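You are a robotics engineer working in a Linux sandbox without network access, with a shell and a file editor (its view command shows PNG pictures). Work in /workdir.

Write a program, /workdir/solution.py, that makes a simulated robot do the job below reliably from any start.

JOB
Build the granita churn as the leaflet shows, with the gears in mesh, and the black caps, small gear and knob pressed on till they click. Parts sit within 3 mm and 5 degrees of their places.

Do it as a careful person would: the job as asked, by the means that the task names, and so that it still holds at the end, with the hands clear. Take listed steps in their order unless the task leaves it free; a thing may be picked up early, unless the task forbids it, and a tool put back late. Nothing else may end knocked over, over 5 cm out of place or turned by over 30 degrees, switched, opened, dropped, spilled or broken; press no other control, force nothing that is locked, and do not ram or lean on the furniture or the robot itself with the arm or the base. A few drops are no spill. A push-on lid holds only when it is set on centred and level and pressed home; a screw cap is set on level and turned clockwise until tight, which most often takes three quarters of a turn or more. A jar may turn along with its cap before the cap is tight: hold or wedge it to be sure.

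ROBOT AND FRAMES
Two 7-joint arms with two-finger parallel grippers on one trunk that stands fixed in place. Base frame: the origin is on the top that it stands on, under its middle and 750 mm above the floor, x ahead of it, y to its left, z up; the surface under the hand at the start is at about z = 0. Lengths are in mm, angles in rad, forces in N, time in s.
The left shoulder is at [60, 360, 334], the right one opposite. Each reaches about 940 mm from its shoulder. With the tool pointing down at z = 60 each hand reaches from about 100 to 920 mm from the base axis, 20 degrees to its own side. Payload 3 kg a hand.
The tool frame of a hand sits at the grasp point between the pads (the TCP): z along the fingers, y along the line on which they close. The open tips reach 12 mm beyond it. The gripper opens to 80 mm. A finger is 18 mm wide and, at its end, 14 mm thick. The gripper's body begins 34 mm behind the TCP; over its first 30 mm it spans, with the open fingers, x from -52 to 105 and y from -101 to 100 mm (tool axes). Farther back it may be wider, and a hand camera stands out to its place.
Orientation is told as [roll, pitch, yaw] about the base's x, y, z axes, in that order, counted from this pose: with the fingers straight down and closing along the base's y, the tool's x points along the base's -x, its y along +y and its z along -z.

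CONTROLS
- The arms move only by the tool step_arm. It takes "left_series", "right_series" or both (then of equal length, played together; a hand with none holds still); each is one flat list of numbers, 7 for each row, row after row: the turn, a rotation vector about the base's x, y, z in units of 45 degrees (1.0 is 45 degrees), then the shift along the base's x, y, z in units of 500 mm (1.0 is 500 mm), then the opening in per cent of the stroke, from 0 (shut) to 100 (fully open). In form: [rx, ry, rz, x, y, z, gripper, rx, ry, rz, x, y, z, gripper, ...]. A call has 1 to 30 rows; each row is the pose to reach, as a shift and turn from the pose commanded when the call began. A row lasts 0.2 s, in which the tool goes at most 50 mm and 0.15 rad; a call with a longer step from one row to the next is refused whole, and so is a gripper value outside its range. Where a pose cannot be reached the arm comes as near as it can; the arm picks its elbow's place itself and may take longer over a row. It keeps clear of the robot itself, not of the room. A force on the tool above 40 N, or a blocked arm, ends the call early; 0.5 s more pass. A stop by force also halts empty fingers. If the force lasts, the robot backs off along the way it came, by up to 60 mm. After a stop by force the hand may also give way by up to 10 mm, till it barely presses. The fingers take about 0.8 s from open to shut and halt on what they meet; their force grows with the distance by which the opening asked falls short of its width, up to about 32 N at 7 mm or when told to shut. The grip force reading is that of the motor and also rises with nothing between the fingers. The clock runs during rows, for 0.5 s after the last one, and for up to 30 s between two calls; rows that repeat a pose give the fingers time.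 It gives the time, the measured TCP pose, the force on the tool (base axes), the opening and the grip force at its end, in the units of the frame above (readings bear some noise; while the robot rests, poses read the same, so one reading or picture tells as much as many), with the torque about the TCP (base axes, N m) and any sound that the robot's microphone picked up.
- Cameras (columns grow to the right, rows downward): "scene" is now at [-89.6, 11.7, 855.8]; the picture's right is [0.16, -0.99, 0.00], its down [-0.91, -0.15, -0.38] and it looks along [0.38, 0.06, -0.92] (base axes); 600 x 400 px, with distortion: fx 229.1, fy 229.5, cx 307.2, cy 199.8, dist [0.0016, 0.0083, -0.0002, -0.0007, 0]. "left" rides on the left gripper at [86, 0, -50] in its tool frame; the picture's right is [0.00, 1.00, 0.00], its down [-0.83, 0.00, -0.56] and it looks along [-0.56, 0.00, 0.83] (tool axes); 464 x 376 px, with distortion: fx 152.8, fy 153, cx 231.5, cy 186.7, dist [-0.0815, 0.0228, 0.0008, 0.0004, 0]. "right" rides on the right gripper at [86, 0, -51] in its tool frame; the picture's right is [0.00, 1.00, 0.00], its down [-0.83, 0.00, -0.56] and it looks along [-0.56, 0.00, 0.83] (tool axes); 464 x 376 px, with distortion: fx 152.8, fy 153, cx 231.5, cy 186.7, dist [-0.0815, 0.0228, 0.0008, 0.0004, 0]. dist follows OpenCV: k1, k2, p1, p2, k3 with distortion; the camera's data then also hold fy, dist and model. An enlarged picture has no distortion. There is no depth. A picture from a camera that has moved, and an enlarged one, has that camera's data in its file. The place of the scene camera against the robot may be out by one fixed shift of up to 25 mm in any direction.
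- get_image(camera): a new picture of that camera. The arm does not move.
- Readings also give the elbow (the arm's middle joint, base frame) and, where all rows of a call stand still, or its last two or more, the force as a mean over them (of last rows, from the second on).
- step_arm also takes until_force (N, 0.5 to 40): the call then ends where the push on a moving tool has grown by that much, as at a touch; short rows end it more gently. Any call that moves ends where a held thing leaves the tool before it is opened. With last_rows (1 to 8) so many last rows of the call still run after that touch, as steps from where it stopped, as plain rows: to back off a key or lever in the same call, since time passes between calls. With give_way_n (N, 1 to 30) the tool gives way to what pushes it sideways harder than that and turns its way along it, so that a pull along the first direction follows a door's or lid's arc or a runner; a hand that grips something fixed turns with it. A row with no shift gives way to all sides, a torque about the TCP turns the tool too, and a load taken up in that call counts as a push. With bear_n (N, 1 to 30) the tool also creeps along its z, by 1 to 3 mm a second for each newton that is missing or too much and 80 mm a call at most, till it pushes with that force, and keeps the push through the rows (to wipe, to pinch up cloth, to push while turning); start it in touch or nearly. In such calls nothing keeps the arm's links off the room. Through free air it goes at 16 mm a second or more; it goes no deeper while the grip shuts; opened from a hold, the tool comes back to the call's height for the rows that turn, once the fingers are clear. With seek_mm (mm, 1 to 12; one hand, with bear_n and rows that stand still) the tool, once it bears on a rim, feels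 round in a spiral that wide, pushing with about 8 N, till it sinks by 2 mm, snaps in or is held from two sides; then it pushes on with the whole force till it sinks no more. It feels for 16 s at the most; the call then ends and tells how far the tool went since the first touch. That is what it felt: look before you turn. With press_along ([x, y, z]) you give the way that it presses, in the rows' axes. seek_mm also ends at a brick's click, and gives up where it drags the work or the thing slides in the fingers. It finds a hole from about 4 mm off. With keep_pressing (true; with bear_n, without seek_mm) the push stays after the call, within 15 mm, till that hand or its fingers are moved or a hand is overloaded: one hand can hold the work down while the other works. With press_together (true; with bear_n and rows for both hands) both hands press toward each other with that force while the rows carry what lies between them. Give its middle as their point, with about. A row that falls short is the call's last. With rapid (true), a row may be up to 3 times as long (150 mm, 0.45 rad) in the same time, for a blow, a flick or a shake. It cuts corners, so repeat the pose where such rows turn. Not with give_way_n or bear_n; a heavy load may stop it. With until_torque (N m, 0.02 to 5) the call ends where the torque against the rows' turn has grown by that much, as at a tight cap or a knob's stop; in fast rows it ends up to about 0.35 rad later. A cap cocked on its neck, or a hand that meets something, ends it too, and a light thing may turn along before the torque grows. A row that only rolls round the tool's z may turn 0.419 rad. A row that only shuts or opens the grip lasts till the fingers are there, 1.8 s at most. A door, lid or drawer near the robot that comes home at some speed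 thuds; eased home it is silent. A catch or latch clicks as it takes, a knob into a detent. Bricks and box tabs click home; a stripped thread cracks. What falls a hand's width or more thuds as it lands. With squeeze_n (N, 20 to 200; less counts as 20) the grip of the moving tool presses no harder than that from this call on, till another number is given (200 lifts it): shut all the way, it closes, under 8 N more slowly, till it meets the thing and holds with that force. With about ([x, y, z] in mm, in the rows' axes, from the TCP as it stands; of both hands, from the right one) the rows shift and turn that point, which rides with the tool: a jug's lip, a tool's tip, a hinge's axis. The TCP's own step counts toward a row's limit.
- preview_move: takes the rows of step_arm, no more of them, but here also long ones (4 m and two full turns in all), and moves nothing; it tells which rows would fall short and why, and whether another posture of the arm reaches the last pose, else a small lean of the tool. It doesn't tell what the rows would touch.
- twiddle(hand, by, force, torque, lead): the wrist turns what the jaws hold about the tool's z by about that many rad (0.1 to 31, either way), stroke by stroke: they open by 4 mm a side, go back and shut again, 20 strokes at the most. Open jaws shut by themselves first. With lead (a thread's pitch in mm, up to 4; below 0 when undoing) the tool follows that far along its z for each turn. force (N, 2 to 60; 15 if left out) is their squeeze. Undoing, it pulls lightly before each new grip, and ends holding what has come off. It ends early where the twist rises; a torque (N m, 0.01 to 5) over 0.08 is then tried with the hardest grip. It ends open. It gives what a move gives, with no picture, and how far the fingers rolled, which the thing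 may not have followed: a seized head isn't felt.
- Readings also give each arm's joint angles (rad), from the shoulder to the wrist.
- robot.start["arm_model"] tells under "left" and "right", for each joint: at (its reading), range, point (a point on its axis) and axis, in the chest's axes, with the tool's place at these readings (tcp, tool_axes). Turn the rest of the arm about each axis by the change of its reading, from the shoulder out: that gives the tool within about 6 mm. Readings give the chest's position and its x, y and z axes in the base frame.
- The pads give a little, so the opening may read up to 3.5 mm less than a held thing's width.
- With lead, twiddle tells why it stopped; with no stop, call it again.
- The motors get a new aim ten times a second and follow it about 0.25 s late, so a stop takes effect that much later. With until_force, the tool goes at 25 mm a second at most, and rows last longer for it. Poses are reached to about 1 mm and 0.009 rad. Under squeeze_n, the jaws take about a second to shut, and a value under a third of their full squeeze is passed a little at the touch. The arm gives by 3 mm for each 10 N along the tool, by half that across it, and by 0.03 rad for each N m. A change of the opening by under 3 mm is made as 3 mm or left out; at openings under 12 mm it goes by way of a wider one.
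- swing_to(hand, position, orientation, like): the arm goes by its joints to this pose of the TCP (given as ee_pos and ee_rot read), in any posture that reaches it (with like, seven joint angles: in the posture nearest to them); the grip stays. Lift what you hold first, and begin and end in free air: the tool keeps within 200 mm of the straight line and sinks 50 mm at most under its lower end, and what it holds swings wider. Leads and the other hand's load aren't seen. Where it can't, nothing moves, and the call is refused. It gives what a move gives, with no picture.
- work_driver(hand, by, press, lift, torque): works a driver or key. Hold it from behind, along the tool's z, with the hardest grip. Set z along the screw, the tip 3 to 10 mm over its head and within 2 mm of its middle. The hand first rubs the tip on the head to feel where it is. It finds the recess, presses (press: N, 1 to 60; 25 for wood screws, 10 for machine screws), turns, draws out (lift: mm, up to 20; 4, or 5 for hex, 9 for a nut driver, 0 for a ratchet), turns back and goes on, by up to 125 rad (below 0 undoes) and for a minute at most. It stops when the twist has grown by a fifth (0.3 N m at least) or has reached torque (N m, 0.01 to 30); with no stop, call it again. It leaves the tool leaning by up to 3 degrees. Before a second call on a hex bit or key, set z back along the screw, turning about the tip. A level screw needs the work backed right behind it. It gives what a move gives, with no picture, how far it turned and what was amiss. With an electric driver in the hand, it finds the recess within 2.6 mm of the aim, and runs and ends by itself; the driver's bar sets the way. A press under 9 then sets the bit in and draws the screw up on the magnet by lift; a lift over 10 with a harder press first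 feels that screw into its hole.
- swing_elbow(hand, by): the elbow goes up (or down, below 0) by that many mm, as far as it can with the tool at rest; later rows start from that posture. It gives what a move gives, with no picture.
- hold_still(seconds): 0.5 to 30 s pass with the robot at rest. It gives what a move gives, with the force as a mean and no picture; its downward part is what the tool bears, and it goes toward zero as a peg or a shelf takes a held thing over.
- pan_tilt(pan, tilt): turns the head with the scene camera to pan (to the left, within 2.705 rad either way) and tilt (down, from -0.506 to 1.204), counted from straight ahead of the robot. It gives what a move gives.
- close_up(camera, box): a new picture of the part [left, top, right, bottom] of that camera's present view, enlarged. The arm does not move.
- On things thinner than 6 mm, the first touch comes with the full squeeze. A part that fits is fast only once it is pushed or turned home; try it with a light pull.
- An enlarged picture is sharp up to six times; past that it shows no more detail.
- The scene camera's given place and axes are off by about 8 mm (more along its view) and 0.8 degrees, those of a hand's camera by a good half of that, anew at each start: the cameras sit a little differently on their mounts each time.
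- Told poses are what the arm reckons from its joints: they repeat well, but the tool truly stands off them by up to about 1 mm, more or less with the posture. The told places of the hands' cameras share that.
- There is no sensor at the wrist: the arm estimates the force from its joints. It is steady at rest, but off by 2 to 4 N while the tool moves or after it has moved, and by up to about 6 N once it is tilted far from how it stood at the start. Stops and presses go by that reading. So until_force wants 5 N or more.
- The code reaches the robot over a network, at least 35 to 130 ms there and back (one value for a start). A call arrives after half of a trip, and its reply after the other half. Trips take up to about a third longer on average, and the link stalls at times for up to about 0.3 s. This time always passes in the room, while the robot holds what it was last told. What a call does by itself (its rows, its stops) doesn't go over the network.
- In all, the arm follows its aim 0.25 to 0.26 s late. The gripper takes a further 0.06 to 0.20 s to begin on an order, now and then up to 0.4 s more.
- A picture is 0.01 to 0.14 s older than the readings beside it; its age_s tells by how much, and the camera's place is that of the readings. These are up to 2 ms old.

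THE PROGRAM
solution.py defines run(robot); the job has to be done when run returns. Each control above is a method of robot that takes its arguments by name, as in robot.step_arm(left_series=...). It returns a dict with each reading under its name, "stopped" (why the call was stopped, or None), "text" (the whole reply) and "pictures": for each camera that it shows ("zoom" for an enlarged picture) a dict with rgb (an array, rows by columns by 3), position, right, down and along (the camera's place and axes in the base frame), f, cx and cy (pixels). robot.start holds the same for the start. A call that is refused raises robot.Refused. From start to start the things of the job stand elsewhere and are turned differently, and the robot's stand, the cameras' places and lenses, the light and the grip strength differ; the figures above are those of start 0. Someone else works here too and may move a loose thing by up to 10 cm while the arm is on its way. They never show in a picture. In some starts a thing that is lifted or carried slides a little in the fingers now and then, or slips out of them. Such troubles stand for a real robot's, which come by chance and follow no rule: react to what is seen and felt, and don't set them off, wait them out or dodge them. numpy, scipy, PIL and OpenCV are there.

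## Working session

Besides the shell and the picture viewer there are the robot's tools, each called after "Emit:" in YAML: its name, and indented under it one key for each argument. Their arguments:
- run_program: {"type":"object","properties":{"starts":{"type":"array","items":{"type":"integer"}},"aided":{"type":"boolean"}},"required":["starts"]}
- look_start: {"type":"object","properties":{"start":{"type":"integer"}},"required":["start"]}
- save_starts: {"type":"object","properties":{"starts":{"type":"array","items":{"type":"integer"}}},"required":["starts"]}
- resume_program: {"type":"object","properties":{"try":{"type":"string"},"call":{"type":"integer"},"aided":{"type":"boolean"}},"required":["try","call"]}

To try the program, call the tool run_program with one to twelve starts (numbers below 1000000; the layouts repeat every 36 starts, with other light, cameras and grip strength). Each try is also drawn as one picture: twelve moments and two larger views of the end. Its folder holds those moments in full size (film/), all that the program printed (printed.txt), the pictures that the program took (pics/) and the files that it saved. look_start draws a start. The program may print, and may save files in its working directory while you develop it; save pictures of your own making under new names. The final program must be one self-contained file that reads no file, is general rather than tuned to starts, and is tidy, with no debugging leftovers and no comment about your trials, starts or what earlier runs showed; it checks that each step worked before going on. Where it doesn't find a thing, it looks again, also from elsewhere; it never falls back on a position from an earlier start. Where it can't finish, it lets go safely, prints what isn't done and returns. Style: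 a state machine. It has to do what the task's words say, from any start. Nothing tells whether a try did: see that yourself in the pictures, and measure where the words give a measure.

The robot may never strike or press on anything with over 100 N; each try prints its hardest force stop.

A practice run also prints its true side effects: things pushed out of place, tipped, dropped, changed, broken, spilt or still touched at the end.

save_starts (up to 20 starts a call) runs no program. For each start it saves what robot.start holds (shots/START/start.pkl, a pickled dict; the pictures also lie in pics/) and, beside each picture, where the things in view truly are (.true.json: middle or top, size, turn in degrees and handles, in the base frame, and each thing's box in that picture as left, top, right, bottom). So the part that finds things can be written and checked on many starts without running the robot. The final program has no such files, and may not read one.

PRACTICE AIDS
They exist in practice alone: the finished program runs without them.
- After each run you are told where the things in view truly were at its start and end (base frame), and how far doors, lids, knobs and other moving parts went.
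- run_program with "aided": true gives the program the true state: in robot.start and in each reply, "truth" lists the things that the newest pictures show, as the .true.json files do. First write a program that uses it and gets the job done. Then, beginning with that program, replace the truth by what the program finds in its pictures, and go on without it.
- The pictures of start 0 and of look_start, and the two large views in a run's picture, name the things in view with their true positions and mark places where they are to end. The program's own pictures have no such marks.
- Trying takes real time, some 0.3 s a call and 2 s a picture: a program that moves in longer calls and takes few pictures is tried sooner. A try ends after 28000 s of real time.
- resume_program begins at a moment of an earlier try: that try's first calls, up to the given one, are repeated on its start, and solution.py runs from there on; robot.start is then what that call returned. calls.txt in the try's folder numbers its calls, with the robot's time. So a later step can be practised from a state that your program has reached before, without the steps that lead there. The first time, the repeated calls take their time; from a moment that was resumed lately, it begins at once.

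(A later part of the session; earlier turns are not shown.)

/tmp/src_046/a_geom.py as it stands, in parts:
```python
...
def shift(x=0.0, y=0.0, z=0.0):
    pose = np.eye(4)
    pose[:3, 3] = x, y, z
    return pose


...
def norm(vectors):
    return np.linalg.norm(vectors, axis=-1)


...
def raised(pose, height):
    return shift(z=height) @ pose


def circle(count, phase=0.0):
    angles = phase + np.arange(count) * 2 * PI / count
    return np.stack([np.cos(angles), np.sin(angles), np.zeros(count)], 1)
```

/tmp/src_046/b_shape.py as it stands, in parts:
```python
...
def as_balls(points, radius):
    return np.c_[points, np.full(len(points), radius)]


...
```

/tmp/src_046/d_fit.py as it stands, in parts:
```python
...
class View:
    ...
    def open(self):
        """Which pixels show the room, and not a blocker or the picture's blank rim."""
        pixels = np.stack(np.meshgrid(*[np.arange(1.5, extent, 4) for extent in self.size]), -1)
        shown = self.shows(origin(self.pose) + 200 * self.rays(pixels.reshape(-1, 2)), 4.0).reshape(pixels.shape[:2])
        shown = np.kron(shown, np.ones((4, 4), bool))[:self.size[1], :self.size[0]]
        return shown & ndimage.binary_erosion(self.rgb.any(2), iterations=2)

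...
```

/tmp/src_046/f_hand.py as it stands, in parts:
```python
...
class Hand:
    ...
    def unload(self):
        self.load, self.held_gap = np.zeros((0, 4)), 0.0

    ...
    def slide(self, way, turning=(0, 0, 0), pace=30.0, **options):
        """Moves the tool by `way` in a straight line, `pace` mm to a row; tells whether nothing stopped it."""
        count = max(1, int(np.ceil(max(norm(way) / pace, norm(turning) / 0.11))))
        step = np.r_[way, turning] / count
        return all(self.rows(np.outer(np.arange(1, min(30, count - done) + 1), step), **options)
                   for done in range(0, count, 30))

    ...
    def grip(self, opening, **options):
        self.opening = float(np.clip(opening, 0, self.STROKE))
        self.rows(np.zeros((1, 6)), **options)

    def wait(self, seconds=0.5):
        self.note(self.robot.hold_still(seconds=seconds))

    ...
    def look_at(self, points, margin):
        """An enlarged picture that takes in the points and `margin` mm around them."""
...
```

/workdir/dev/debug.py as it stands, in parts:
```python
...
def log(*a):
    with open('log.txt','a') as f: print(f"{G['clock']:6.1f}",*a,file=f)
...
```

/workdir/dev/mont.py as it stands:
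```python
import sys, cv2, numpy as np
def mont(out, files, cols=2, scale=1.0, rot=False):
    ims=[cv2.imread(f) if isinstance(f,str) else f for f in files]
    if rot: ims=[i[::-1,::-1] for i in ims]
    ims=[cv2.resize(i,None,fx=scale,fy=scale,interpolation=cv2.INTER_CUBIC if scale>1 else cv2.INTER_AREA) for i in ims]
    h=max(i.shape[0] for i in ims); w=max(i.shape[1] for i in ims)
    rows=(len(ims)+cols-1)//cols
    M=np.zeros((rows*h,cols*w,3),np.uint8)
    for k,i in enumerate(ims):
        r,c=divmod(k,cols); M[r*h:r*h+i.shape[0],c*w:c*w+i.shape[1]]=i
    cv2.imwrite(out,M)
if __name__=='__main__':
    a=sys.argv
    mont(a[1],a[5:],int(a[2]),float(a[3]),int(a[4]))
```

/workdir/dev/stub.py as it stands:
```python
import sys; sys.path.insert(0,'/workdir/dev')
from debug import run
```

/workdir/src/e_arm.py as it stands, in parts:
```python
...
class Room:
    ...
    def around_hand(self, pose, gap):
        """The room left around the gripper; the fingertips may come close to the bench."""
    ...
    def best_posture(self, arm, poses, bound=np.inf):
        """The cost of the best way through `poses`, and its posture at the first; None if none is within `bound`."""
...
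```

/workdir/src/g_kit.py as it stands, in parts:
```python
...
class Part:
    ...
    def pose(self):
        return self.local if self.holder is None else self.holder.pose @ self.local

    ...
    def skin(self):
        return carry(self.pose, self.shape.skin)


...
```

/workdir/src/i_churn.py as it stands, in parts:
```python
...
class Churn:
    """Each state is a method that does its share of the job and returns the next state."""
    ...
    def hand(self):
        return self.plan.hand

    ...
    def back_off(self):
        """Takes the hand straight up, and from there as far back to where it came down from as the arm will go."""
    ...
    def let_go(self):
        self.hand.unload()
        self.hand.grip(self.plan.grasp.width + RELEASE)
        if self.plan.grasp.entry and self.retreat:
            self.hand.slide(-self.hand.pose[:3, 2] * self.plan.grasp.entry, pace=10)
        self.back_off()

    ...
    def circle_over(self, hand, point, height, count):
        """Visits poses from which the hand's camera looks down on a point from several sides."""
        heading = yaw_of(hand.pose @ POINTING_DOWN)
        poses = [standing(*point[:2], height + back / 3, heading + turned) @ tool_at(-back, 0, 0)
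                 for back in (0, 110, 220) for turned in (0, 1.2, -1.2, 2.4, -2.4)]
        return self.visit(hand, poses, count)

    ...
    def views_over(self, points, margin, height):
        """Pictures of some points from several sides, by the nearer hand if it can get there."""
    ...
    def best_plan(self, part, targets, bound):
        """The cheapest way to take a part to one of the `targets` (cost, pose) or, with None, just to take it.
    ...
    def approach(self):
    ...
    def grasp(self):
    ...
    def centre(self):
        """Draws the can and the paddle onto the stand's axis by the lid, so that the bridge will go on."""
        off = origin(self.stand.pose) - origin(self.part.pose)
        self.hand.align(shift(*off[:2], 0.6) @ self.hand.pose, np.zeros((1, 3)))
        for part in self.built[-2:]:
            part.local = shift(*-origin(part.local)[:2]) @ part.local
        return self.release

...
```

```bash
cd /workdir && for s in 186 188 189; do echo == $s; grep -n "FORCED\|TROUBLE\|cand chiller\|identify\|NEW\|plan " runs/047_start$s/log.txt | head -24 | cut -c1-260; done
```

```text
== 186
50:  76.2      cand chiller pack [(0.89, 0, [146, -222, 120]), (0.88, 0, [454, -59, 160]), (0.88, 0, [349, -24, 168]), (0.86, 0, [105, -135, 128]), (0.37, 0, [126, -179, 103]), (0.32, 0, [156, -252, 106])]
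60:  76.2      plan chiller pack left cost 4.2 grasp 20 0.5 fetch 0.82 [453. -59.  89.   0.  11. 160.] bring 3.38 [ 314. -380.  101.    0.   11.   90.] cpu 3.1
75: 122.1 FORCED DROP chiller pack
84: 129.0      NEW chiller pack [398.0, -29.0, 25.0] 166.0 70 was [[106, -135, 47], [455, -60, 47], [350, -25, 47], [147, -223, 47]]
85: 129.0      NEW chiller pack [311.0, -17.0, 47.0] -1.0 0 was [[455, -60, 47], [350, -25, 47], [147, -223, 47], [398, -29, 25]]
86: 129.0      NEW press spindle [426.0, 38.0, 31.0] -89.0 0 was [[425, 35, 31]]
91: 137.7      cand chiller pack [(0.8, 0, [312, -17, -2]), (0.52, 1, [127, -231, -154]), (0.48, 2, [421, -34, 77]), (0.46, 1, [396, -28, 79]), (0.43, 2, [178, -232, -154]), (0.41, 2, [298, -17, -2]), (0.36, 2, [392, 4, -17])]
100: 159.1      identify chiller pack 3 0.24 (1, array([398.51, -28.12,   0.  ,   0.  ,   0.  ,  74.88]))
105: 169.8      identify chiller pack 3 0.24 (1, array([ 401.94,  -29.78,    0.  ,    0.  ,    0.  , -108.73]))
111: 179.9      cand chiller pack [(0.8, 0, [312, -17, -2]), (0.48, 2, [297, -17, -1]), (0.48, 1, [395, -28, 81]), (0.45, 2, [422, -34, -98]), (0.42, 2, [267, -1, 177]), (0.4, 2, [329, -19, 3]), (0.39, 2, [394, 3, 164])]
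119: 199.2      identify chiller pack 3 0.67 (0, array([310.93, -16.13,   0.  ,   0.  ,   0.  ,   0.01]))
141: 242.3      cand chiller pack [(0.89, 0, [146, -223, 120]), (0.85, 0, [106, -136, 128]), (0.82, 0, [311, -17, -1]), (0.62, 1, [400, -30, 75]), (0.58, 2, [100, -130, -54]), (0.49, 2, [419, -35, 76]), (0.48, 2, [153, -235, -61])]
149: 265.8      identify chiller pack 3 0.33 (1, array([399.49, -30.56,   0.  ,   0.  ,   0.  ,  75.65]))
169: 307.1      cand chiller pack [(0.86, 0, [310, -17, -2]), (0.82, 0, [146, -223, 120]), (0.8, 0, [106, -135, 128]), (0.6, 1, [397, -30, 76]), (0.5, 2, [374, -23, 76]), (0.5, 2, [301, -15, -178]), (0.46, 2, [149, -237, 117])]
176: 321.6      identify chiller pack 3 0.32 (2, array([ 377.18,  -21.26,    0.  ,    0.  ,    0.  , -103.85]))
196: 363.9      cand chiller pack [(0.88, 0, [311, -16, -1]), (0.78, 0, [105, -135, 127]), (0.76, 0, [146, -222, 120]), (0.58, 2, [297, -14, -2]), (0.55, 1, [398, -26, 75]), (0.49, 2, [127, -185, -78]), (0.48, 2, [146, -241, -64])]
202: 377.9      identify chiller pack 3 0.22 (1, array([ 402.01,  -30.  ,    0.  ,    0.  ,    0.  , -106.85]))
223: 423.5      cand chiller pack [(0.91, 0, [146, -223, 120]), (0.85, 0, [105, -135, 128]), (0.82, 0, [310, -17, -2]), (0.56, 1, [400, -30, 72]), (0.5, 2, [374, -24, 76]), (0.47, 2, [150, -231, 117]), (0.46, 2, [411, -38, -106])]
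244: 464.9      cand chiller pack [(0.9, 0, [146, -222, 120]), (0.84, 0, [106, -135, 128]), (0.8, 0, [310, -17, -2]), (0.61, 1, [399, -29, 74]), (0.54, 2, [373, -28, -104]), (0.49, 2, [152, -230, -61]), (0.48, 2, [102, -132, -56])]
== 188
56:  79.7      cand chiller pack [(0.97, 0, [198, 294, 63]), (0.87, 0, [421, 244, 91]), (0.86, 0, [282, 87, 11]), (0.85, 0, [344, 285, 45]), (0.36, 0, [185, 267, 64]), (0.3, 0, [231, -971, 108])]
66:  79.7      plan chiller pack left cost 1.82 grasp 20 0.0 fetch 0.11 [421. 244.  88.   0.   0. -89.] bring 1.71 [421.  -1.  99.   0.   0. -14.] cpu 0.4
72: 112.8      NEW spindle holder [425.0, 335.0, 15.0] -90.0 0 was []
83: 124.4 FORCED DROP chiller pack
91: 129.7      NEW chiller pack [510.0, 218.0, 10.0] 65.0 90 was [[343, 285, 47], [198, 293, 47], [281, 87, 47], [421, 243, 47]]
92: 129.7      NEW freezing can [395.0, 107.0, 53.0] 102.0 0 was [[398, 119, 53]]
95: 136.5      cand chiller pack [(0.92, 1, [511, 219, -25]), (0.87, 0, [282, 86, 12]), (0.83, 0, [343, 284, 44]), (0.54, 2, [264, 66, 23]), (0.52, 1, [181, 295, 164]), (0.47, 2, [518, 241, 155]), (0.45, 2, [330, 278, 36])]
102: 149.2      identify chiller pack 3 0.9 (1, array([510.52, 218.73,   0.  ,   0.  ,   0.  , -24.89]))
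104: 149.2      plan chiller pack right cost 2.19 grasp 20 0.0 fetch 0.19 [ 282.   87.   88.    0.    0. -169.] bring 1.7 [421.  -1.  99.   0.   0. 166.] cpu 0.3
120: 175.5 FORCED DROP chiller pack
129: 181.8      NEW chiller pack [199.0, 66.0, 39.0] -164.0 82 was [[198, 293, 47], [281, 87, 47], [421, 243, 47], [510, 218, 10]]
132: 188.4      cand chiller pack [(0.89, 0, [343, 287, 46]), (0.66, 2, [199, 66, -163]), (0.63, 2, [324, 293, -88]), (0.56, 2, [179, 279, 137]), (0.51, 2, [347, 322, 45]), (0.47, 2, [167, 59, -165]), (0.46, 1, [346, 318, 92])]
140: 205.2      identify chiller pack 3 0.88 (0, array([344.  , 284.7 ,   0.  ,   0.  ,   0.  ,  44.68]))
149: 224.1      identify chiller pack 3 0.48 (2, array([201.62,  66.32,   0.  ,   0.  ,   0.  ,  17.51]))
157: 246.0      cand chiller pack [(0.85, 0, [344, 286, 44]), (0.76, 2, [350, 300, 51]), (0.61, 2, [328, 273, -129]), (0.6, 2, [202, 67, 17]), (0.55, 2, [370, 321, 46]), (0.45, 0, [360, 303, 47]), (0.44, 0, [197, 67, 14])]
162: 256.5      identify chiller pack 3 0.56 (2, array([ 200.33,   66.65,    0.  ,    0.  ,    0.  , -163.47]))
168: 266.0      NEW leaflet [454.0, -1030.0, 133.0] -90.0 0 was [[632, -80, 133]]
184: 296.6      cand chiller pack [(0.94, 0, [198, 293, 64]), (0.9, 0, [343, 285, 45]), (0.89, 1, [511, 220, -25]), (0.82, 2, [355, 294, 45]), (0.68, 2, [204, 306, 64]), (0.63, 2, [203, 65, 18]), (0.57, 2, [211, -913, 0])]
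203: 332.2      NEW oak stave [340.0, 436.0, 47.0] -90.0 0 was [[300, 364, 47], [340, 364, 47], [260, 436, 47], [300, 436, 47]]
205: 334.0      cand chiller pack [(0.92, 1, [511, 220, -25]), (0.92, 0, [198, 294, 63]), (0.84, 0, [343, 285, 45]), (0.66, 2, [202, 303, 64]), (0.64, 2, [198, 64, -161]), (0.54, 2, [283, -1012, -91]), (0.51, 0, [185, 60, 15])]
225: 370.9      cand chiller pack [(0.94, 0, [343, 285, 45]), (0.92, 0, [197, 293, 63]), (0.91, 1, [511, 220, -25]), (0.8, 2, [350, 292, -135]), (0.65, 2, [201, 302, -116]), (0.65, 2, [202, 66, -162]), (0.54, 2, [283, -1016, -89])]
247: 413.6      cand chiller pack [(0.93, 1, [511, 220, -25]), (0.92, 0, [197, 293, 64]), (0.84, 0, [343, 285, 45]), (0.71, 2, [202, 306, -114]), (0.68, 2, [199, 65, -162]), (0.57, 2, [354, 293, -136]), (0.53, 2, [174, -914, 0])]
268: 454.1      cand chiller pack [(0.96, 0, [197, 293, 64]), (0.92, 1, [511, 220, -25]), (0.86, 0, [344, 285, 46]), (0.77, 2, [200, 299, 63]), (0.62, 2, [198, 67, -166]), (0.52, 0, [162, -960, 3]), (0.51, 2, [176, -912, -179])]
== 189
57:  78.5      cand chiller pack [(0.89, 0, [427, 297, 116]), (0.89, 0, [451, 188, 113]), (0.88, 0, [138, 33, 46]), (0.85, 0, [388, 212, 99]), (0.33, 0, [134, -858, 87]), (0.29, 0, [273, -904, 98])]
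67:  78.5      plan chiller pack right cost 1.97 grasp 20 0.0 fetch 0.26 [427. 297.  88.   0.   0. 116.] bring 1.71 [357.   4.  99.   0.   0. 105.] cpu 0.3
71: 107.4      NEW spindle holder [425.0, 435.0, 15.0] -90.0 0 was []
82: 118.9 FORCED DROP chiller pack
93: 131.2      NEW chiller pack [458.0, 222.0, 33.0] 25.0 90 was [[427, 297, 47], [138, 34, 47], [388, 213, 47], [451, 189, 47]]
96: 137.8      cand chiller pack [(0.89, 0, [388, 213, 98]), (0.85, 0, [449, 188, 116]), (0.71, 2, [458, 222, -62]), (0.56, 2, [455, 176, -63]), (0.48, 2, [390, 199, -81]), (0.43, 0, [440, 230, 93]), (0.36, 2, [442, 251, 118])]
104: 155.4      identify chiller pack 3 0.61 (0, array([450.64, 187.69,   0.  ,   0.  ,   0.  , 116.62]))
110: 167.5      identify chiller pack 3 0.77 (2, array([458.86, 221.71,   0.  ,   0.  ,   0.  , -62.3 ]))
112: 167.5      plan chiller pack right cost 2.37 grasp 20 0.0 fetch 0.66 [451. 188.  88.   0.   0. 113.] bring 1.71 [357.   4.  99.   0.   0. 105.] cpu 0.3
125: 183.4 FORCED DROP chiller pack
133: 188.1      NEW chiller pack [330.0, 208.0, 10.0] -84.0 90 was [[138, 34, 47], [388, 213, 47], [451, 189, 47], [458, 222, 33]]
134: 188.1      NEW chiller pack [402.0, 237.0, 21.0] -153.0 90 was [[388, 213, 47], [451, 189, 47], [458, 222, 33], [330, 208, 10]]
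137: 194.6      cand chiller pack [(0.77, 1, [331, 208, -174]), (0.76, 2, [460, 223, -63]), (0.51, 1, [399, 238, 112]), (0.44, 0, [467, 211, 115]), (0.41, 1, [425, 248, 111]), (0.38, 2, [409, 252, 5]), (0.36, 2, [473, 198, -63])]
142: 205.6      identify chiller pack 3 0.79 (1, array([ 330.63,  208.06,    0.  ,    0.  ,    0.  , -174.23]))
144: 205.6      plan chiller pack right cost 2.47 grasp 20 0.0 fetch 0.76 [388. 212.  88.   0.   0. -81.] bring 1.71 [357.   4.  99.   0.   0. 105.] cpu 0.5
149: 216.1 TROUBLE the chiller pack is not where it was
159: 234.3      cand chiller pack [(0.81, 2, [459, 223, -62]), (0.77, 1, [331, 208, -174]), (0.5, 1, [402, 236, 115]), (0.45, 2, [167, 62, 46]), (0.44, 2, [474, 195, -63]), (0.4, 2, [373, 262, -153]), (0.38, 2, [420, 220, 29])]
167: 252.2      identify chiller pack 3 0.29 (1, array([404.23, 233.48,   0.  ,   0.  ,   0.  , -63.19]))
188: 292.1      cand chiller pack [(0.84, 2, [459, 222, -63]), (0.83, 0, [138, 33, 46]), (0.8, 1, [330, 208, -174]), (0.65, 1, [403, 235, 117]), (0.49, 2, [281, -919, 90]), (0.48, 2, [426, 225, -128]), (0.46, 0, [456, 207, 135])]
196: 308.0      identify chiller pack 3 0.72 (2, array([459.88, 222.8 ,   0.  ,   0.  ,   0.  , -62.44]))
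218: 350.4      cand chiller pack [(0.92, 0, [138, 33, 46]), (0.84, 2, [459, 222, -63]), (0.8, 1, [330, 208, -174]), (0.59, 2, [132, 28, 45]), (0.58, 1, [404, 234, 117]), (0.51, 1, [362, 211, 6]), (0.5, 2, [281, -921, 90])]
238: 386.9      cand chiller pack [(0.91, 0, [138, 34, 46]), (0.84, 2, [459, 223, -63]), (0.82, 1, [330, 208, -174]), (0.63, 1, [403, 237, 117]), (0.57, 2, [132, 27, 45]), (0.53, 2, [237, -815, 0]), (0.52, 2, [176, -815, -180])]
259: 427.0      cand chiller pack [(0.85, 2, [459, 223, -63]), (0.84, 0, [137, 33, 46]), (0.8, 1, [329, 208, -174]), (0.58, 2, [135, 28, 51]), (0.57, 2, [282, -918, -90]), (0.55, 1, [404, 235, -63]), (0.52, 1, [362, 211, 6])]
279: 463.4      NEW oak stave [260.0, 536.0, 47.0] -90.0 0 was [[260, 464, 47], [300, 464, 47], [340, 464, 47]]
```

```bash
cd /workdir && cat dev/drops.py; cat dev/off.py; ls runs/047_start186 runs/047_start186/pics | head -40; cat dev/lib.py | head -40
```

```text
"""Experiment: drop every part, record how it lands."""
from debug import *
import debug
def choose(self):
    dice=np.random.default_rng(int(abs(self.stand.pose[0,3])*1000));out=[]
    for part in [p for p in self.parts[1:]][::-1]:
        try:
            plan=self.best_plan(part,None,EASY)
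            if not plan: continue
            self.plan=plan;part.local=plan.part_pose
            if self.approach()!=self.grasp: continue
            self.grasp();hand=self.hand;h=dice.uniform(30,130)
            hand.slide(Z*(h-15),turning=np.r_[dice.normal(size=2)*.07,0])
            hand.unload();hand.opening=min(80,plan.grasp.width+12)
            hand.slide(np.r_[dice.normal(size=2)*12,40],pace=15)
            was=origin(part.pose);self.parts.remove(part);hand.wait(2);self.back_off();hand.grip(80)
            views=[hand.look_at(was*(1,1,0),170) for _ in self.circle_over(hand,was,300,3)]
            key={'chiller pack':'pack','can':'freezing','cap':'locking'}.get(part.kind.name,part.kind.name)
            t=[x for x in G['truth'] if 'centre' in x and key in x['name']]
            t=min(t,key=lambda x:norm(np.array(x['centre'][:2])-was[:2])) if t else None
            log('DROP',part.kind.name,round(h),t and (t['centre'],'tilt',t['tilt'],'away',round(norm(np.array(t['centre'][:2])-was[:2]))))
            out.append((part.kind.name,was,t,[(dict(rgb=v.rgb,f=v.f,cx=v.centre[0],cy=v.centre[1]),v.pose,v.tool,v.wood) for v in views]))
            pickle.dump(out,open('drops.pkl','wb'))
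            if t: self.clutter=np.vstack([self.clutter,as_balls(np.array([t['centre']],float),part.kind.rests[0].radius)])
        except (Trouble,self.robot.Refused) as e:
            log('TROUBLE',e)
            try: self.let_go()
            except Exception: pass
    return None
Churn.choose=choose
import sys,os
sys.path.insert(0,'/workdir/dev')
os.makedirs('/tmp/off',exist_ok=True)
from debug import *
import debug
class Fake:
    start=None
    class Refused(Exception): pass
G['offline']=True
def load(path):
    u=U(open(path,'rb'));u.robot=Proxy(Fake)
    n,clock,name,c=u.load();os.chdir('/tmp/off');return c
runs/047_start186:
calls.txt
ck
cloud.png
dbg
film
film.png
log.txt
pics
printed.txt
solution.py
views.pkl

runs/047_start186/pics:
000_left.json
000_left.png
000_right.json
000_right.png
000_scene.json
000_scene.png
007_zoom.json
007_zoom.png
008_right.json
008_right.png
010_zoom.json
010_zoom.png
011_right.json
011_right.png
014_zoom.json
014_zoom.png
015_right.json
015_right.png
017_zoom.json
017_zoom.png
018_right.json
018_right.png
021_zoom.json
021_zoom.png
022_right.json
022_right.png
import glob,sys,pickle
sys.path.insert(0,'/workdir/dev')
for _f in sorted(glob.glob('/workdir/src/*.py')):
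    exec(compile(open(_f).read(),_f,'exec'))
from mont import mont
def tool_of(state,h):
    T=np.eye(4);T[:3,:3]=Rotation.from_euler('xyz',state[h+'_ee_rot']).as_matrix();T=T@POINTING_DOWN;T[:3,3]=state[h+'_ee_pos'];return T
def overlay(view,items,scale=1,flip=True,spacing=4,text=''):
    im=(255*(view.rgb[:,:,::-1]/255.)**0.75).astype(np.uint8)
    im=cv2.resize(im,None,fx=scale,fy=scale,interpolation=cv2.INTER_CUBIC)
    for shape,pose in items:
        pts,n,ex=visible_edges(shape,pose,view,spacing)
        for u,e in zip((view.project(carry(pose,pts))+0.5)*scale-0.5,ex):
            cv2.circle(im,(int(round(u[0]*16)),int(round(u[1]*16))),10,(255,0,255) if e.any() else (0,255,0),-1,cv2.LINE_AA,4)
    if flip: im=im[::-1,::-1].copy()
    if text: cv2.putText(im,text,(3,14),0,0.5,(0,255,0),1)
    return im
def ba(build,dims,free_dims,poses,obs,mounts,pose_free=(0,1,5),reaches=(12,8,5,3,2,2,1.5),verbose=True,mount_sig=(5,5,5,.01,.01,.01),view_sig=None):
    """obs: (view, told camera pose, mount key or None, pose index). dims measured with poses and mounts."""
    dims=dict(dims);poses=[p.copy() for p in poses];mounts=dict(mounts)
    fm=[k for k in mounts if mount_sig is not None]
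    tot={k:np.zeros(6) for k in mounts}
    vo=[np.zeros(6) for o in obs]
    for reach in reaches:
        n=len(free_dims)+len(poses)*len(pose_free)+6*len(fm);n0=n
        if view_sig is not None: n+=6*len(obs)
        J=[];r=[];w=[];vi=[]
        shape=build(dims); alt=[build({**dims,k:dims[k]+1e-3}) for k in free_dims]
        for io,(v,told,mk,pi) in enumerate(obs):
            v.pose=nudged(told@mounts[mk],vo[io]);pose=poses[pi]
            eye=carry(inverse(pose),origin(v.pose));sp=5*v.pixel_size(origin(pose))*1.00137
            P,D=shape.edges(eye,sp);keep=v.shows(carry(pose,P));keep[keep]=~shape.hides(P[keep],eye)
            if not keep.any(): continue
            P=P[keep];px=v.project(carry(pose,P));N,EX=edge_normals(shape,pose,v,P,D[keep])
            off,s=nearest_edges(v,px,N,EX,reach);j=np.zeros((len(P),n));c=0
            for a in alt:
                P2=a.edges(eye,sp)[0]
                if len(P2)==len(keep): j[:,c]=((v.project(carry(pose,P2[keep]))-px)*N).sum(1)/1e-3
                c+=1
            for k,ax in enumerate(pose_free):
```

```bash
cd /workdir
cat > dev/heaps.py <<'EOF'
"""Experiment: drop parts against their neighbours, record views and truth."""
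from debug import *
import debug
def pack(views): return [(dict(rgb=v.rgb,f=v.f,cx=v.centre[0],cy=v.centre[1]),v.pose,v.tool,v.wood,v.hand.gap) for v in views]
def choose(self):
    dice=np.random.default_rng(int(abs(self.stand.pose[0,3])*1000));out=[]
    order=[p for p in self.parts[1:]]
    order.sort(key=lambda p:{'chiller pack':2,'can':3,'paddle':1}.get(p.kind.name,0)+dice.uniform(0,1.6))
    for part in order:
        if time.time()-debug.T0>800: break
        if part.kind.name in('knob','cap','small gear') and dice.uniform()<.6: continue
        try:
            plan=self.best_plan(part,None,EASY)
            if not plan: continue
            self.plan=plan;part.local=plan.part_pose
            if self.approach()!=self.grasp: continue
            self.grasp();hand=self.hand;self.back_off()
            room=self.room(hand);pts=room.things[:len(room.things)-len(self.trunk.balls),:3]
            mid=part.skin.mean(0);rad=norm((part.skin-mid)[:,:2]).max();low=part.skin[:,2].min()
            near=pts[(pts[:,2]>12)&(pts[:,2]<100)&(pts[:,0]>150)&(pts[:,0]<520)]
            near=near[norm(near[:,:2]-mid[:2]).argsort()[:400]]
            for _ in range(60):
                t=near[dice.integers(len(near))];way=np.r_[t[:2]+dice.normal(size=2)*(.6*rad+8)-mid[:2],0]
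                under=pts[cKDTree((part.skin+way)[:,:2]).query(pts[:,:2])[0]<4]
                top=under[:,2].max(initial=0)
                way[2]=top+dice.uniform(8,25)-low
                end=shift(*way)@hand.pose
                if 8<top<110 and room.around_hand(end,80)>10 and room.around_hand(raised(end,-way[2]),80)>10 and room.best_posture(hand.arm,[hand.pose,end]): break
            else: way=np.array([0,0,-40.])
            hand.slide(Z*max(way[2],0),until_force=16);hand.slide(way*(1,1,0),until_force=16);hand.slide(Z*min(way[2],0),until_force=10)
            was=part.skin.mean(0);hand.unload();hand.grip(min(80,plan.grasp.width+14));self.parts.remove(part);hand.wait(1.5)
            hand.slide(Z*90);self.retreat=None;hand.grip(80)
            views=[hand.look_at(was*(1,1,0),170) for _ in self.circle_over(hand,was,300,3)]
            key={'chiller pack':'chiller','can':'freezing','cap':'locking'}.get(part.kind.name,part.kind.name)
            known=[(p.skin.min(0)+p.skin.max(0))/2 for p in self.parts if p.kind is part.kind]+[o['t']['centre'] for o in out if o['kind']==part.kind.name and o['t']]
            t=[x for x in G['truth'] if 'centre' in x and key in x['name']]
            t=min(t,key=lambda x:norm(np.array(x['centre'][:2])-was[:2])+300*any(norm(np.array(x['centre'])-k)<15 for k in known)) if t else None
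            log('DROP',part.kind.name,way.round(),t and (t['name'],t['centre'],'tilt',t['tilt'],'away',round(norm(np.array(t['centre'][:2])-was[:2]))))
            truth=G['truth'];close=[]
            if t:
                c=np.array(t['centre'],float)+dice.normal(size=3)*5;r=norm(part.shape.skin-part.shape.skin.mean(0)).max()
                close=self.views_over(c+.8*r*np.vstack([circle(8),Z*.5]),25,2*c[2]+130)
                self.clutter=np.vstack([self.clutter,as_balls(np.array(t['centre'],float)+circle(8)*r*.5,12.)])
            out.append(dict(kind=part.kind.name,was=was,t=t,truth=truth,seek=pack(views),close=pack(close),parts=[(p.kind.name,p.pose) for p in self.parts]))
            pickle.dump(out,open('heaps.pkl','wb'))
        except (Trouble,self.robot.Refused) as e:
            log('TROUBLE',e)
            try: self.let_go()
            except Exception: pass
            if part in self.parts and part.holder: self.parts.remove(part)
    return None
Churn.choose=choose
EOF
cat dev/stub.py; : > dev/drops.txt; sed 's/from debug import run/from heaps import run/' dev/stub.py > solution.py; cat solution.py
```

```text
import sys; sys.path.insert(0,'/workdir/dev')
from debug import run
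import sys; sys.path.insert(0,'/workdir/dev')
from heaps import run
```

Emit:
run_program:
  starts: [182,186,188,189,192,194,196]
  aided: true

```text
start 182: the program ran to its end; ended at 654 s after 418 calls; force stops 0; side effects: none; picture: runs/048_start182/film.png
truly, at the start (base frame, mm): churn stand middle [355.0, -149.0, 82.0], turned -89.0 degrees; chiller pack middle [583.0, 131.0, 47.0], turned -162.0 degrees; chiller pack middle [252.0, 112.0, 47.0], turned -174.0 degrees; chiller pack middle [503.0, -194.0, 47.0], turned -83.0 degrees; chiller pack middle [491.0, -90.0, 47.0], turned -114.0 degrees; freezing can middle [366.0, 80.0, 53.0], turned 109.0 degrees; churn paddle middle [362.0, -325.0, 75.0], turned -174.0 degrees; can lid middle [151.0, 10.0, 14.0], turned 65.0 degrees; gear bridge middle [140.0, -188.0, 13.0], turned -116.0 degrees; large gear middle [380.0, -441.0, 13.0], turned -98.0 degrees; locking cap middle [244.0, -215.0, 9.0], turned 105.0 degrees; locking cap middle [288.0, -333.0, 9.0], turned -85.0 degrees; small gear middle [260.0, -534.0, 11.0], turned -143.0 degrees; crank knob middle [271.0, -458.0, 9.0], turned -35.0 degrees; leaflet middle [632.0, -129.0, 133.0], turned -90.0 degrees; granita pot middle [280.0, -715.0, 28.0], turned -90.0 degrees
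truly, at the end (base frame, mm): churn stand middle [355.0, -149.0, 82.0], turned -89.0 degrees; chiller pack middle [442.0, 85.0, 47.0], turned -161.0 degrees; chiller pack middle [335.0, 4.0, 10.0], turned 49.0 degrees; chiller pack middle [474.0, -278.0, 10.0], turned -34.0 degrees; chiller pack middle [410.0, -90.0, 132.0], turned -108.0 degrees; freezing can middle [362.0, -152.0, 102.0], turned 87.0 degrees; churn paddle middle [431.0, -422.0, 27.0], turned 115.0 degrees; can lid middle [219.0, 55.0, 14.0], turned 66.0 degrees; gear bridge middle [256.0, -105.0, 10.0], turned -114.0 degrees; large gear middle [368.0, -502.0, 13.0], turned -125.0 degrees; locking cap middle [296.0, -93.0, 94.0], turned 105.0 degrees; locking cap middle [288.0, -333.0, 9.0], turned -85.0 degrees; small gear middle [328.0, -460.0, 11.0], turned 166.0 degrees; crank knob middle [271.0, -458.0, 9.0], turned -35.0 degrees; leaflet middle [632.0, -129.0, 133.0], turned -90.0 degrees
real 388 cpu 42 MB 421

start 186: the program ran to its end; ended at 490 s after 307 calls; force stops 0; side effects: none; picture: runs/048_start186/film.png
truly, at the start (base frame, mm): churn stand middle [369.0, -380.0, 82.0], turned -90.0 degrees; chiller pack middle [106.0, -135.0, 47.0], turned 127.0 degrees; chiller pack middle [455.0, -60.0, 47.0], turned 160.0 degrees; chiller pack middle [350.0, -25.0, 47.0], turned -11.0 degrees; chiller pack middle [147.0, -223.0, 47.0], turned 119.0 degrees; freezing can middle [433.0, -175.0, 53.0], turned -66.0 degrees; can lid middle [253.0, -181.0, 14.0], turned 106.0 degrees; gear bridge middle [245.0, -380.0, 13.0], turned -90.0 degrees; large gear middle [487.0, -384.0, 13.0], turned -100.0 degrees; locking cap middle [155.0, -432.0, 9.0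], turned -52.0 degrees; locking cap middle [331.0, -568.0, 9.0], turned -99.0 degrees; small gear middle [459.0, -568.0, 11.0], turned 6.0 degrees; crank knob middle [158.0, -298.0, 9.0], turned -62.0 degrees; press spindle middle [425.0, 35.0, 31.0], turned -90.0 degrees; handwheel middle [515.0, 60.0, 9.0], turned -90.0 degrees; spindle holder middle [425.0, 35.0, 15.0], turned -90.0 degrees
truly, at the end (base frame, mm): churn stand middle [369.0, -380.0, 82.0], turned -90.0 degrees; chiller pack middle [118.0, -141.0, 47.0], turned 128.0 degrees; chiller pack middle [510.0, -73.0, 10.0], turned 82.0 degrees; chiller pack middle [349.0, -30.0, 10.0], turned 83.0 degrees; chiller pack middle [352.0, -204.0, 10.0], turned 166.0 degrees; freezing can middle [365.0, -383.0, 102.0], turned -55.0 degrees; churn paddle middle [164.0, -436.0, 27.0], turned -30.0 degrees; can lid middle [195.0, -194.0, 14.0], turned 107.0 degrees; gear bridge middle [245.0, -380.0, 13.0], turned -90.0 degrees; large gear middle [495.0, -444.0, 13.0], turned -108.0 degrees; locking cap middle [331.0, -568.0, 9.0], turned -99.0 degrees; small gear middle [459.0, -568.0, 11.0], turned 6.0 degrees; crank knob middle [158.0, -298.0, 9.0], turned -62.0 degrees; press spindle middle [425.0, 35.0, 31.0], turned -90.0 degrees; spindle holder middle [425.0, 35.0, 15.0], turned -90.0 degrees; oak stave middle [340.0, 64.0, 47.0], turned -90.0 degrees
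real 314 cpu 41 MB 399

start 188: the program ran to its end; ended at 651 s after 413 calls; force stops 1, the hardest at 40 N; side effects: none; picture: runs/048_start188/film.png
truly, at the start (base frame, mm): churn stand middle [407.0, -56.0, 82.0], turned 165.0 degrees; chiller pack middle [343.0, 285.0, 47.0], turned -135.0 degrees; chiller pack middle [198.0, 293.0, 47.0], turned -117.0 degrees; chiller pack middle [281.0, 87.0, 47.0], turned -170.0 degrees; chiller pack middle [421.0, 243.0, 47.0], turned 91.0 degrees; freezing can middle [398.0, 119.0, 53.0], turned 107.0 degrees; churn paddle middle [465.0, -275.0, 75.0], turned -176.0 degrees; can lid middle [171.0, 140.0, 14.0], turned 63.0 degrees; gear bridge middle [171.0, -35.0, 13.0], turned 100.0 degrees; large gear middle [510.0, -377.0, 13.0], turned -93.0 degrees; locking cap middle [67.0, -241.0, 9.0], turned 105.0 degrees; locking cap middle [298.0, -490.0, 9.0], turned 112.0 degrees; small gear middle [365.0, -198.0, 11.0], turned 150.0 degrees; crank knob middle [316.0, -266.0, 9.0], turned -71.0 degrees; leaflet middle [632.0, -80.0, 133.0], turned -90.0 degrees; press spindle middle [425.0, 335.0, 31.0], turned -90.0 degrees
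truly, at the end (base frame, mm): churn stand middle [441.0, -37.0, 82.0], turned 140.0 degrees; chiller pack middle [505.0, 269.0, 10.0], turned -106.0 degrees; chiller pack middle [192.0, 320.0, 33.0], turned 138.0 degrees; chiller pack middle [252.0, 98.0, 10.0], turned -93.0 degrees; chiller pack middle [345.0, 265.0, 10.0], turned -5.0 degrees; freezing can middle [438.0, -42.0, 102.0], turned 99.0 degrees; churn paddle middle [213.0, -151.0, 27.0], turned -106.0 degrees; can lid middle [255.0, 229.0, 14.0], turned 10.0 degrees; gear bridge middle [329.0, 8.0, 13.0], turned 83.0 degrees; large gear middle [482.0, -335.0, 13.0], turned -91.0 degrees; locking cap middle [67.0, -241.0, 9.0], turned 105.0 degrees; locking cap middle [350.0, -267.0, 9.0], turned 123.0 degrees; small gear middle [365.0, -198.0, 11.0], turned 150.0 degrees; crank knob middle [315.0, -267.0, 9.0], turned -74.0 degrees; leaflet middle [639.0, -82.0, 133.0], turned -91.0 degrees
real 387 cpu 41 MB 391

start 189: the program ran to its end; ended at 644 s after 420 calls; force stops 0; side effects: none; picture: runs/048_start189/film.png
truly, at the start (base frame, mm): churn stand middle [410.0, 18.0, 82.0], turned -75.0 degrees; chiller pack middle [427.0, 297.0, 47.0], turned 116.0 degrees; chiller pack middle [138.0, 34.0, 47.0], turned -134.0 degrees; chiller pack middle [388.0, 213.0, 47.0], turned -82.0 degrees; chiller pack middle [451.0, 189.0, 47.0], turned -66.0 degrees; freezing can middle [549.0, 323.0, 53.0], turned 106.0 degrees; churn paddle middle [472.0, -339.0, 75.0], turned 69.0 degrees; can lid middle [132.0, 203.0, 14.0], turned 19.0 degrees; gear bridge middle [245.0, 0.0, 13.0], turned -68.0 degrees; large gear middle [415.0, -154.0, 13.0], turned 13.0 degrees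; locking cap middle [386.0, -329.0, 9.0], turned -118.0 degrees; locking cap middle [234.0, -194.0, 9.0], turned 52.0 degrees; small gear middle [232.0, -129.0, 11.0], turned 11.0 degrees; crank knob middle [88.0, -39.0, 9.0], turned -60.0 degrees; leaflet middle [622.0, 30.0, 133.0], turned -91.0 degrees; granita pot middle [280.0, -565.0, 28.0], turned -90.0 degrees
truly, at the end (base frame, mm): churn stand middle [410.0, 18.0, 82.0], turned -75.0 degrees; chiller pack middle [526.0, 169.0, 32.0], turned -1.0 degrees; chiller pack middle [331.0, 52.0, 132.0], turned -135.0 degrees; chiller pack middle [355.0, 185.0, 10.0], turned 15.0 degrees; chiller pack middle [420.0, 182.0, 22.0], turned -73.0 degrees; freezing can middle [425.0, 193.0, 85.0], turned 108.0 degrees; churn paddle middle [456.0, 26.0, 77.0], turned -37.0 degrees; can lid middle [171.0, 246.0, 14.0], turned -62.0 degrees; gear bridge middle [275.0, 161.0, 10.0], turned -56.0 degrees; large gear middle [400.0, -126.0, 8.0], turned 11.0 degrees; locking cap middle [452.0, -312.0, 10.0], turned 126.0 degrees; locking cap middle [234.0, -194.0, 9.0], turned 52.0 degrees; small gear middle [310.0, -207.0, 12.0], turned -26.0 degrees; crank knob middle [88.0, -39.0, 9.0], turned -60.0 degrees; leaflet middle [622.0, 30.0, 133.0], turned -91.0 degrees; press spindle middle [425.0, 435.0, 31.0], turned -90.0 degrees
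real 383 cpu 40 MB 400

start 192: the program ran to its end; ended at 602 s after 389 calls; force stops 0; side effects: none; picture: runs/048_start192/film.png
truly, at the start (base frame, mm): churn stand middle [369.0, -130.0, 82.0], turned -90.0 degrees; chiller pack middle [154.0, -23.0, 47.0], turned 153.0 degrees; chiller pack middle [275.0, 211.0, 47.0], turned 130.0 degrees; chiller pack middle [451.0, 51.0, 47.0], turned 8.0 degrees; chiller pack middle [526.0, 223.0, 47.0], turned 110.0 degrees; freezing can middle [355.0, 46.0, 53.0], turned -8.0 degrees; churn paddle middle [300.0, -426.0, 75.0], turned -27.0 degrees; can lid middle [183.0, 90.0, 14.0], turned -102.0 degrees; gear bridge middle [143.0, -164.0, 13.0], turned -117.0 degrees; large gear middle [449.0, -284.0, 13.0], turned -102.0 degrees; locking cap middle [267.0, -506.0, 9.0], turned -47.0 degrees; locking cap middle [210.0, -304.0, 9.0], turned 87.0 degrees; small gear middle [366.0, -541.0, 11.0], turned 91.0 degrees; crank knob middle [465.0, -371.0, 9.0], turned 141.0 degrees; leaflet middle [614.0, -87.0, 133.0], turned -95.0 degrees; granita pot middle [280.0, -715.0, 28.0], turned -90.0 degrees
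truly, at the end (base frame, mm): churn stand middle [369.0, -130.0, 82.0], turned -90.0 degrees; chiller pack middle [77.0, -125.0, 33.0], turned -142.0 degrees; chiller pack middle [327.0, 179.0, 15.0], turned -172.0 degrees; chiller pack middle [437.0, 223.0, 10.0], turned 113.0 degrees; chiller pack middle [495.0, 368.0, 18.0], turned 180.0 degrees; freezing can middle [415.0, 26.0, 53.0], turned -7.0 degrees; churn paddle middle [521.0, -564.0, 27.0], turned -108.0 degrees; can lid middle [256.0, 136.0, 14.0], turned -101.0 degrees; gear bridge middle [252.0, -100.0, 13.0], turned -98.0 degrees; large gear middle [509.0, -166.0, 29.0], turned -105.0 degrees; locking cap middle [227.0, -749.0, 9.0], turned -41.0 degrees; locking cap middle [210.0, -304.0, 9.0], turned 87.0 degrees; small gear middle [366.0, -541.0, 11.0], turned 91.0 degrees; crank knob middle [465.0, -371.0, 9.0], turned 141.0 degrees; leaflet middle [614.0, -87.0, 133.0], turned -95.0 degrees; press spindle middle [428.0, 290.0, 31.0], turned -90.0 degrees
real 365 cpu 47 MB 419

start 194: the program ran to its end; ended at 495 s after 305 calls; force stops 0; side effects: none; picture: runs/048_start194/film.png
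truly, at the start (base frame, mm): churn stand middle [392.0, 3.0, 82.0], turned -83.0 degrees; chiller pack middle [244.0, -16.0, 47.0], turned -179.0 degrees; chiller pack middle [300.0, 300.0, 47.0], turned 11.0 degrees; chiller pack middle [130.0, 204.0, 47.0], turned 128.0 degrees; chiller pack middle [472.0, 302.0, 47.0], turned -84.0 degrees; freezing can middle [413.0, 173.0, 53.0], turned -95.0 degrees; churn paddle middle [371.0, -265.0, 75.0], turned -157.0 degrees; can lid middle [278.0, 171.0, 14.0], turned -83.0 degrees; gear bridge middle [118.0, -14.0, 13.0], turned -92.0 degrees; large gear middle [207.0, -321.0, 13.0], turned 117.0 degrees; locking cap middle [269.0, -65.0, 9.0], turned 165.0 degrees; locking cap middle [266.0, -235.0, 9.0], turned -160.0 degrees; small gear middle [345.0, -134.0, 11.0], turned -87.0 degrees; crank knob middle [226.0, -173.0, 9.0], turned 108.0 degrees; leaflet middle [622.0, -49.0, 133.0], turned -89.0 degrees
truly, at the end (base frame, mm): churn stand middle [392.0, 3.0, 82.0], turned -83.0 degrees; chiller pack middle [80.0, -126.0, 16.0], turned -118.0 degrees; chiller pack middle [400.0, 285.0, 10.0], turned 16.0 degrees; chiller pack middle [274.0, -99.0, 10.0], turned 126.0 degrees; chiller pack middle [471.0, 302.0, 47.0], turned -83.0 degrees; freezing can middle [413.0, 173.0, 53.0], turned -95.0 degrees; churn paddle middle [469.0, -346.0, 27.0], turned -109.0 degrees; can lid middle [415.0, 168.0, 115.0], turned -82.0 degrees; gear bridge middle [118.0, -14.0, 13.0], turned -92.0 degrees; locking cap middle [300.0, 31.0, 9.0], turned 67.0 degrees; locking cap middle [322.0, -224.0, 10.0], turned -67.0 degrees; small gear middle [345.0, -134.0, 11.0], turned -87.0 degrees; crank knob middle [225.0, -173.0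, 9.0], turned 107.0 degrees; press spindle middle [425.0, 435.0, 31.0], turned -90.0 degrees; spindle holder middle [425.0, 435.0, 15.0], turned -90.0 degrees; handwheel middle [515.0, 460.0, 9.0], turned -90.0 degrees
real 308 cpu 37 MB 390

start 196: the program ran to its end; ended at 525 s after 350 calls; force stops 0; side effects: fp stave3 tipped; fp stave3 was pushed out of place; picture: runs/048_start196/film.png
truly, at the start (base frame, mm): churn stand middle [429.0, -10.0, 82.0], turned 88.0 degrees; chiller pack middle [180.0, 196.0, 47.0], turned -105.0 degrees; chiller pack middle [305.0, 358.0, 47.0], turned -7.0 degrees; chiller pack middle [260.0, 56.0, 47.0], turned -2.0 degrees; chiller pack middle [211.0, 330.0, 47.0], turned 37.0 degrees; freezing can middle [457.0, 222.0, 53.0], turned -38.0 degrees; churn paddle middle [398.0, -179.0, 75.0], turned 68.0 degrees; can lid middle [323.0, 214.0, 14.0], turned -98.0 degrees; gear bridge middle [164.0, -199.0, 13.0], turned -112.0 degrees; large gear middle [482.0, -353.0, 13.0], turned -63.0 degrees; locking cap middle [277.0, -123.0, 9.0], turned 107.0 degrees; locking cap middle [256.0, -399.0, 9.0], turned 117.0 degrees; small gear middle [298.0, -65.0, 11.0], turned -103.0 degrees; crank knob middle [301.0, -283.0, 9.0], turned -125.0 degrees; leaflet middle [623.0, -78.0, 133.0], turned -90.0 degrees; granita pot middle [280.0, -565.0, 28.0], turned -90.0 degrees
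truly, at the end (base frame, mm): churn stand middle [429.0, -10.0, 82.0], turned 88.0 degrees; chiller pack middle [191.0, 213.0, 47.0], turned -107.0 degrees; chiller pack middle [290.0, 299.0, 10.0], turned -14.0 degrees; chiller pack middle [288.0, -1.0, 54.0], turned -1.0 degrees; chiller pack middle [368.0, 343.0, 10.0], turned 20.0 degrees; freezing can middle [484.0, 14.0, 137.0], turned -39.0 degrees; churn paddle middle [372.0, -297.0, 27.0], turned -61.0 degrees; can lid middle [434.0, 133.0, 14.0], turned 80.0 degrees; gear bridge middle [327.0, -40.0, 13.0], turned -81.0 degrees; large gear middle [438.0, -324.0, 13.0], turned -56.0 degrees; locking cap middle [146.0, -31.0, 9.0], turned 105.0 degrees; locking cap middle [256.0, -399.0, 9.0], turned 117.0 degrees; small gear middle [261.0, -98.0, 11.0], turned -95.0 degrees; crank knob middle [301.0, -283.0, 9.0], turned -125.0 degrees; leaflet middle [623.0, -78.0, 133.0], turned -90.0 degrees
real 327 cpu 37 MB 413
```

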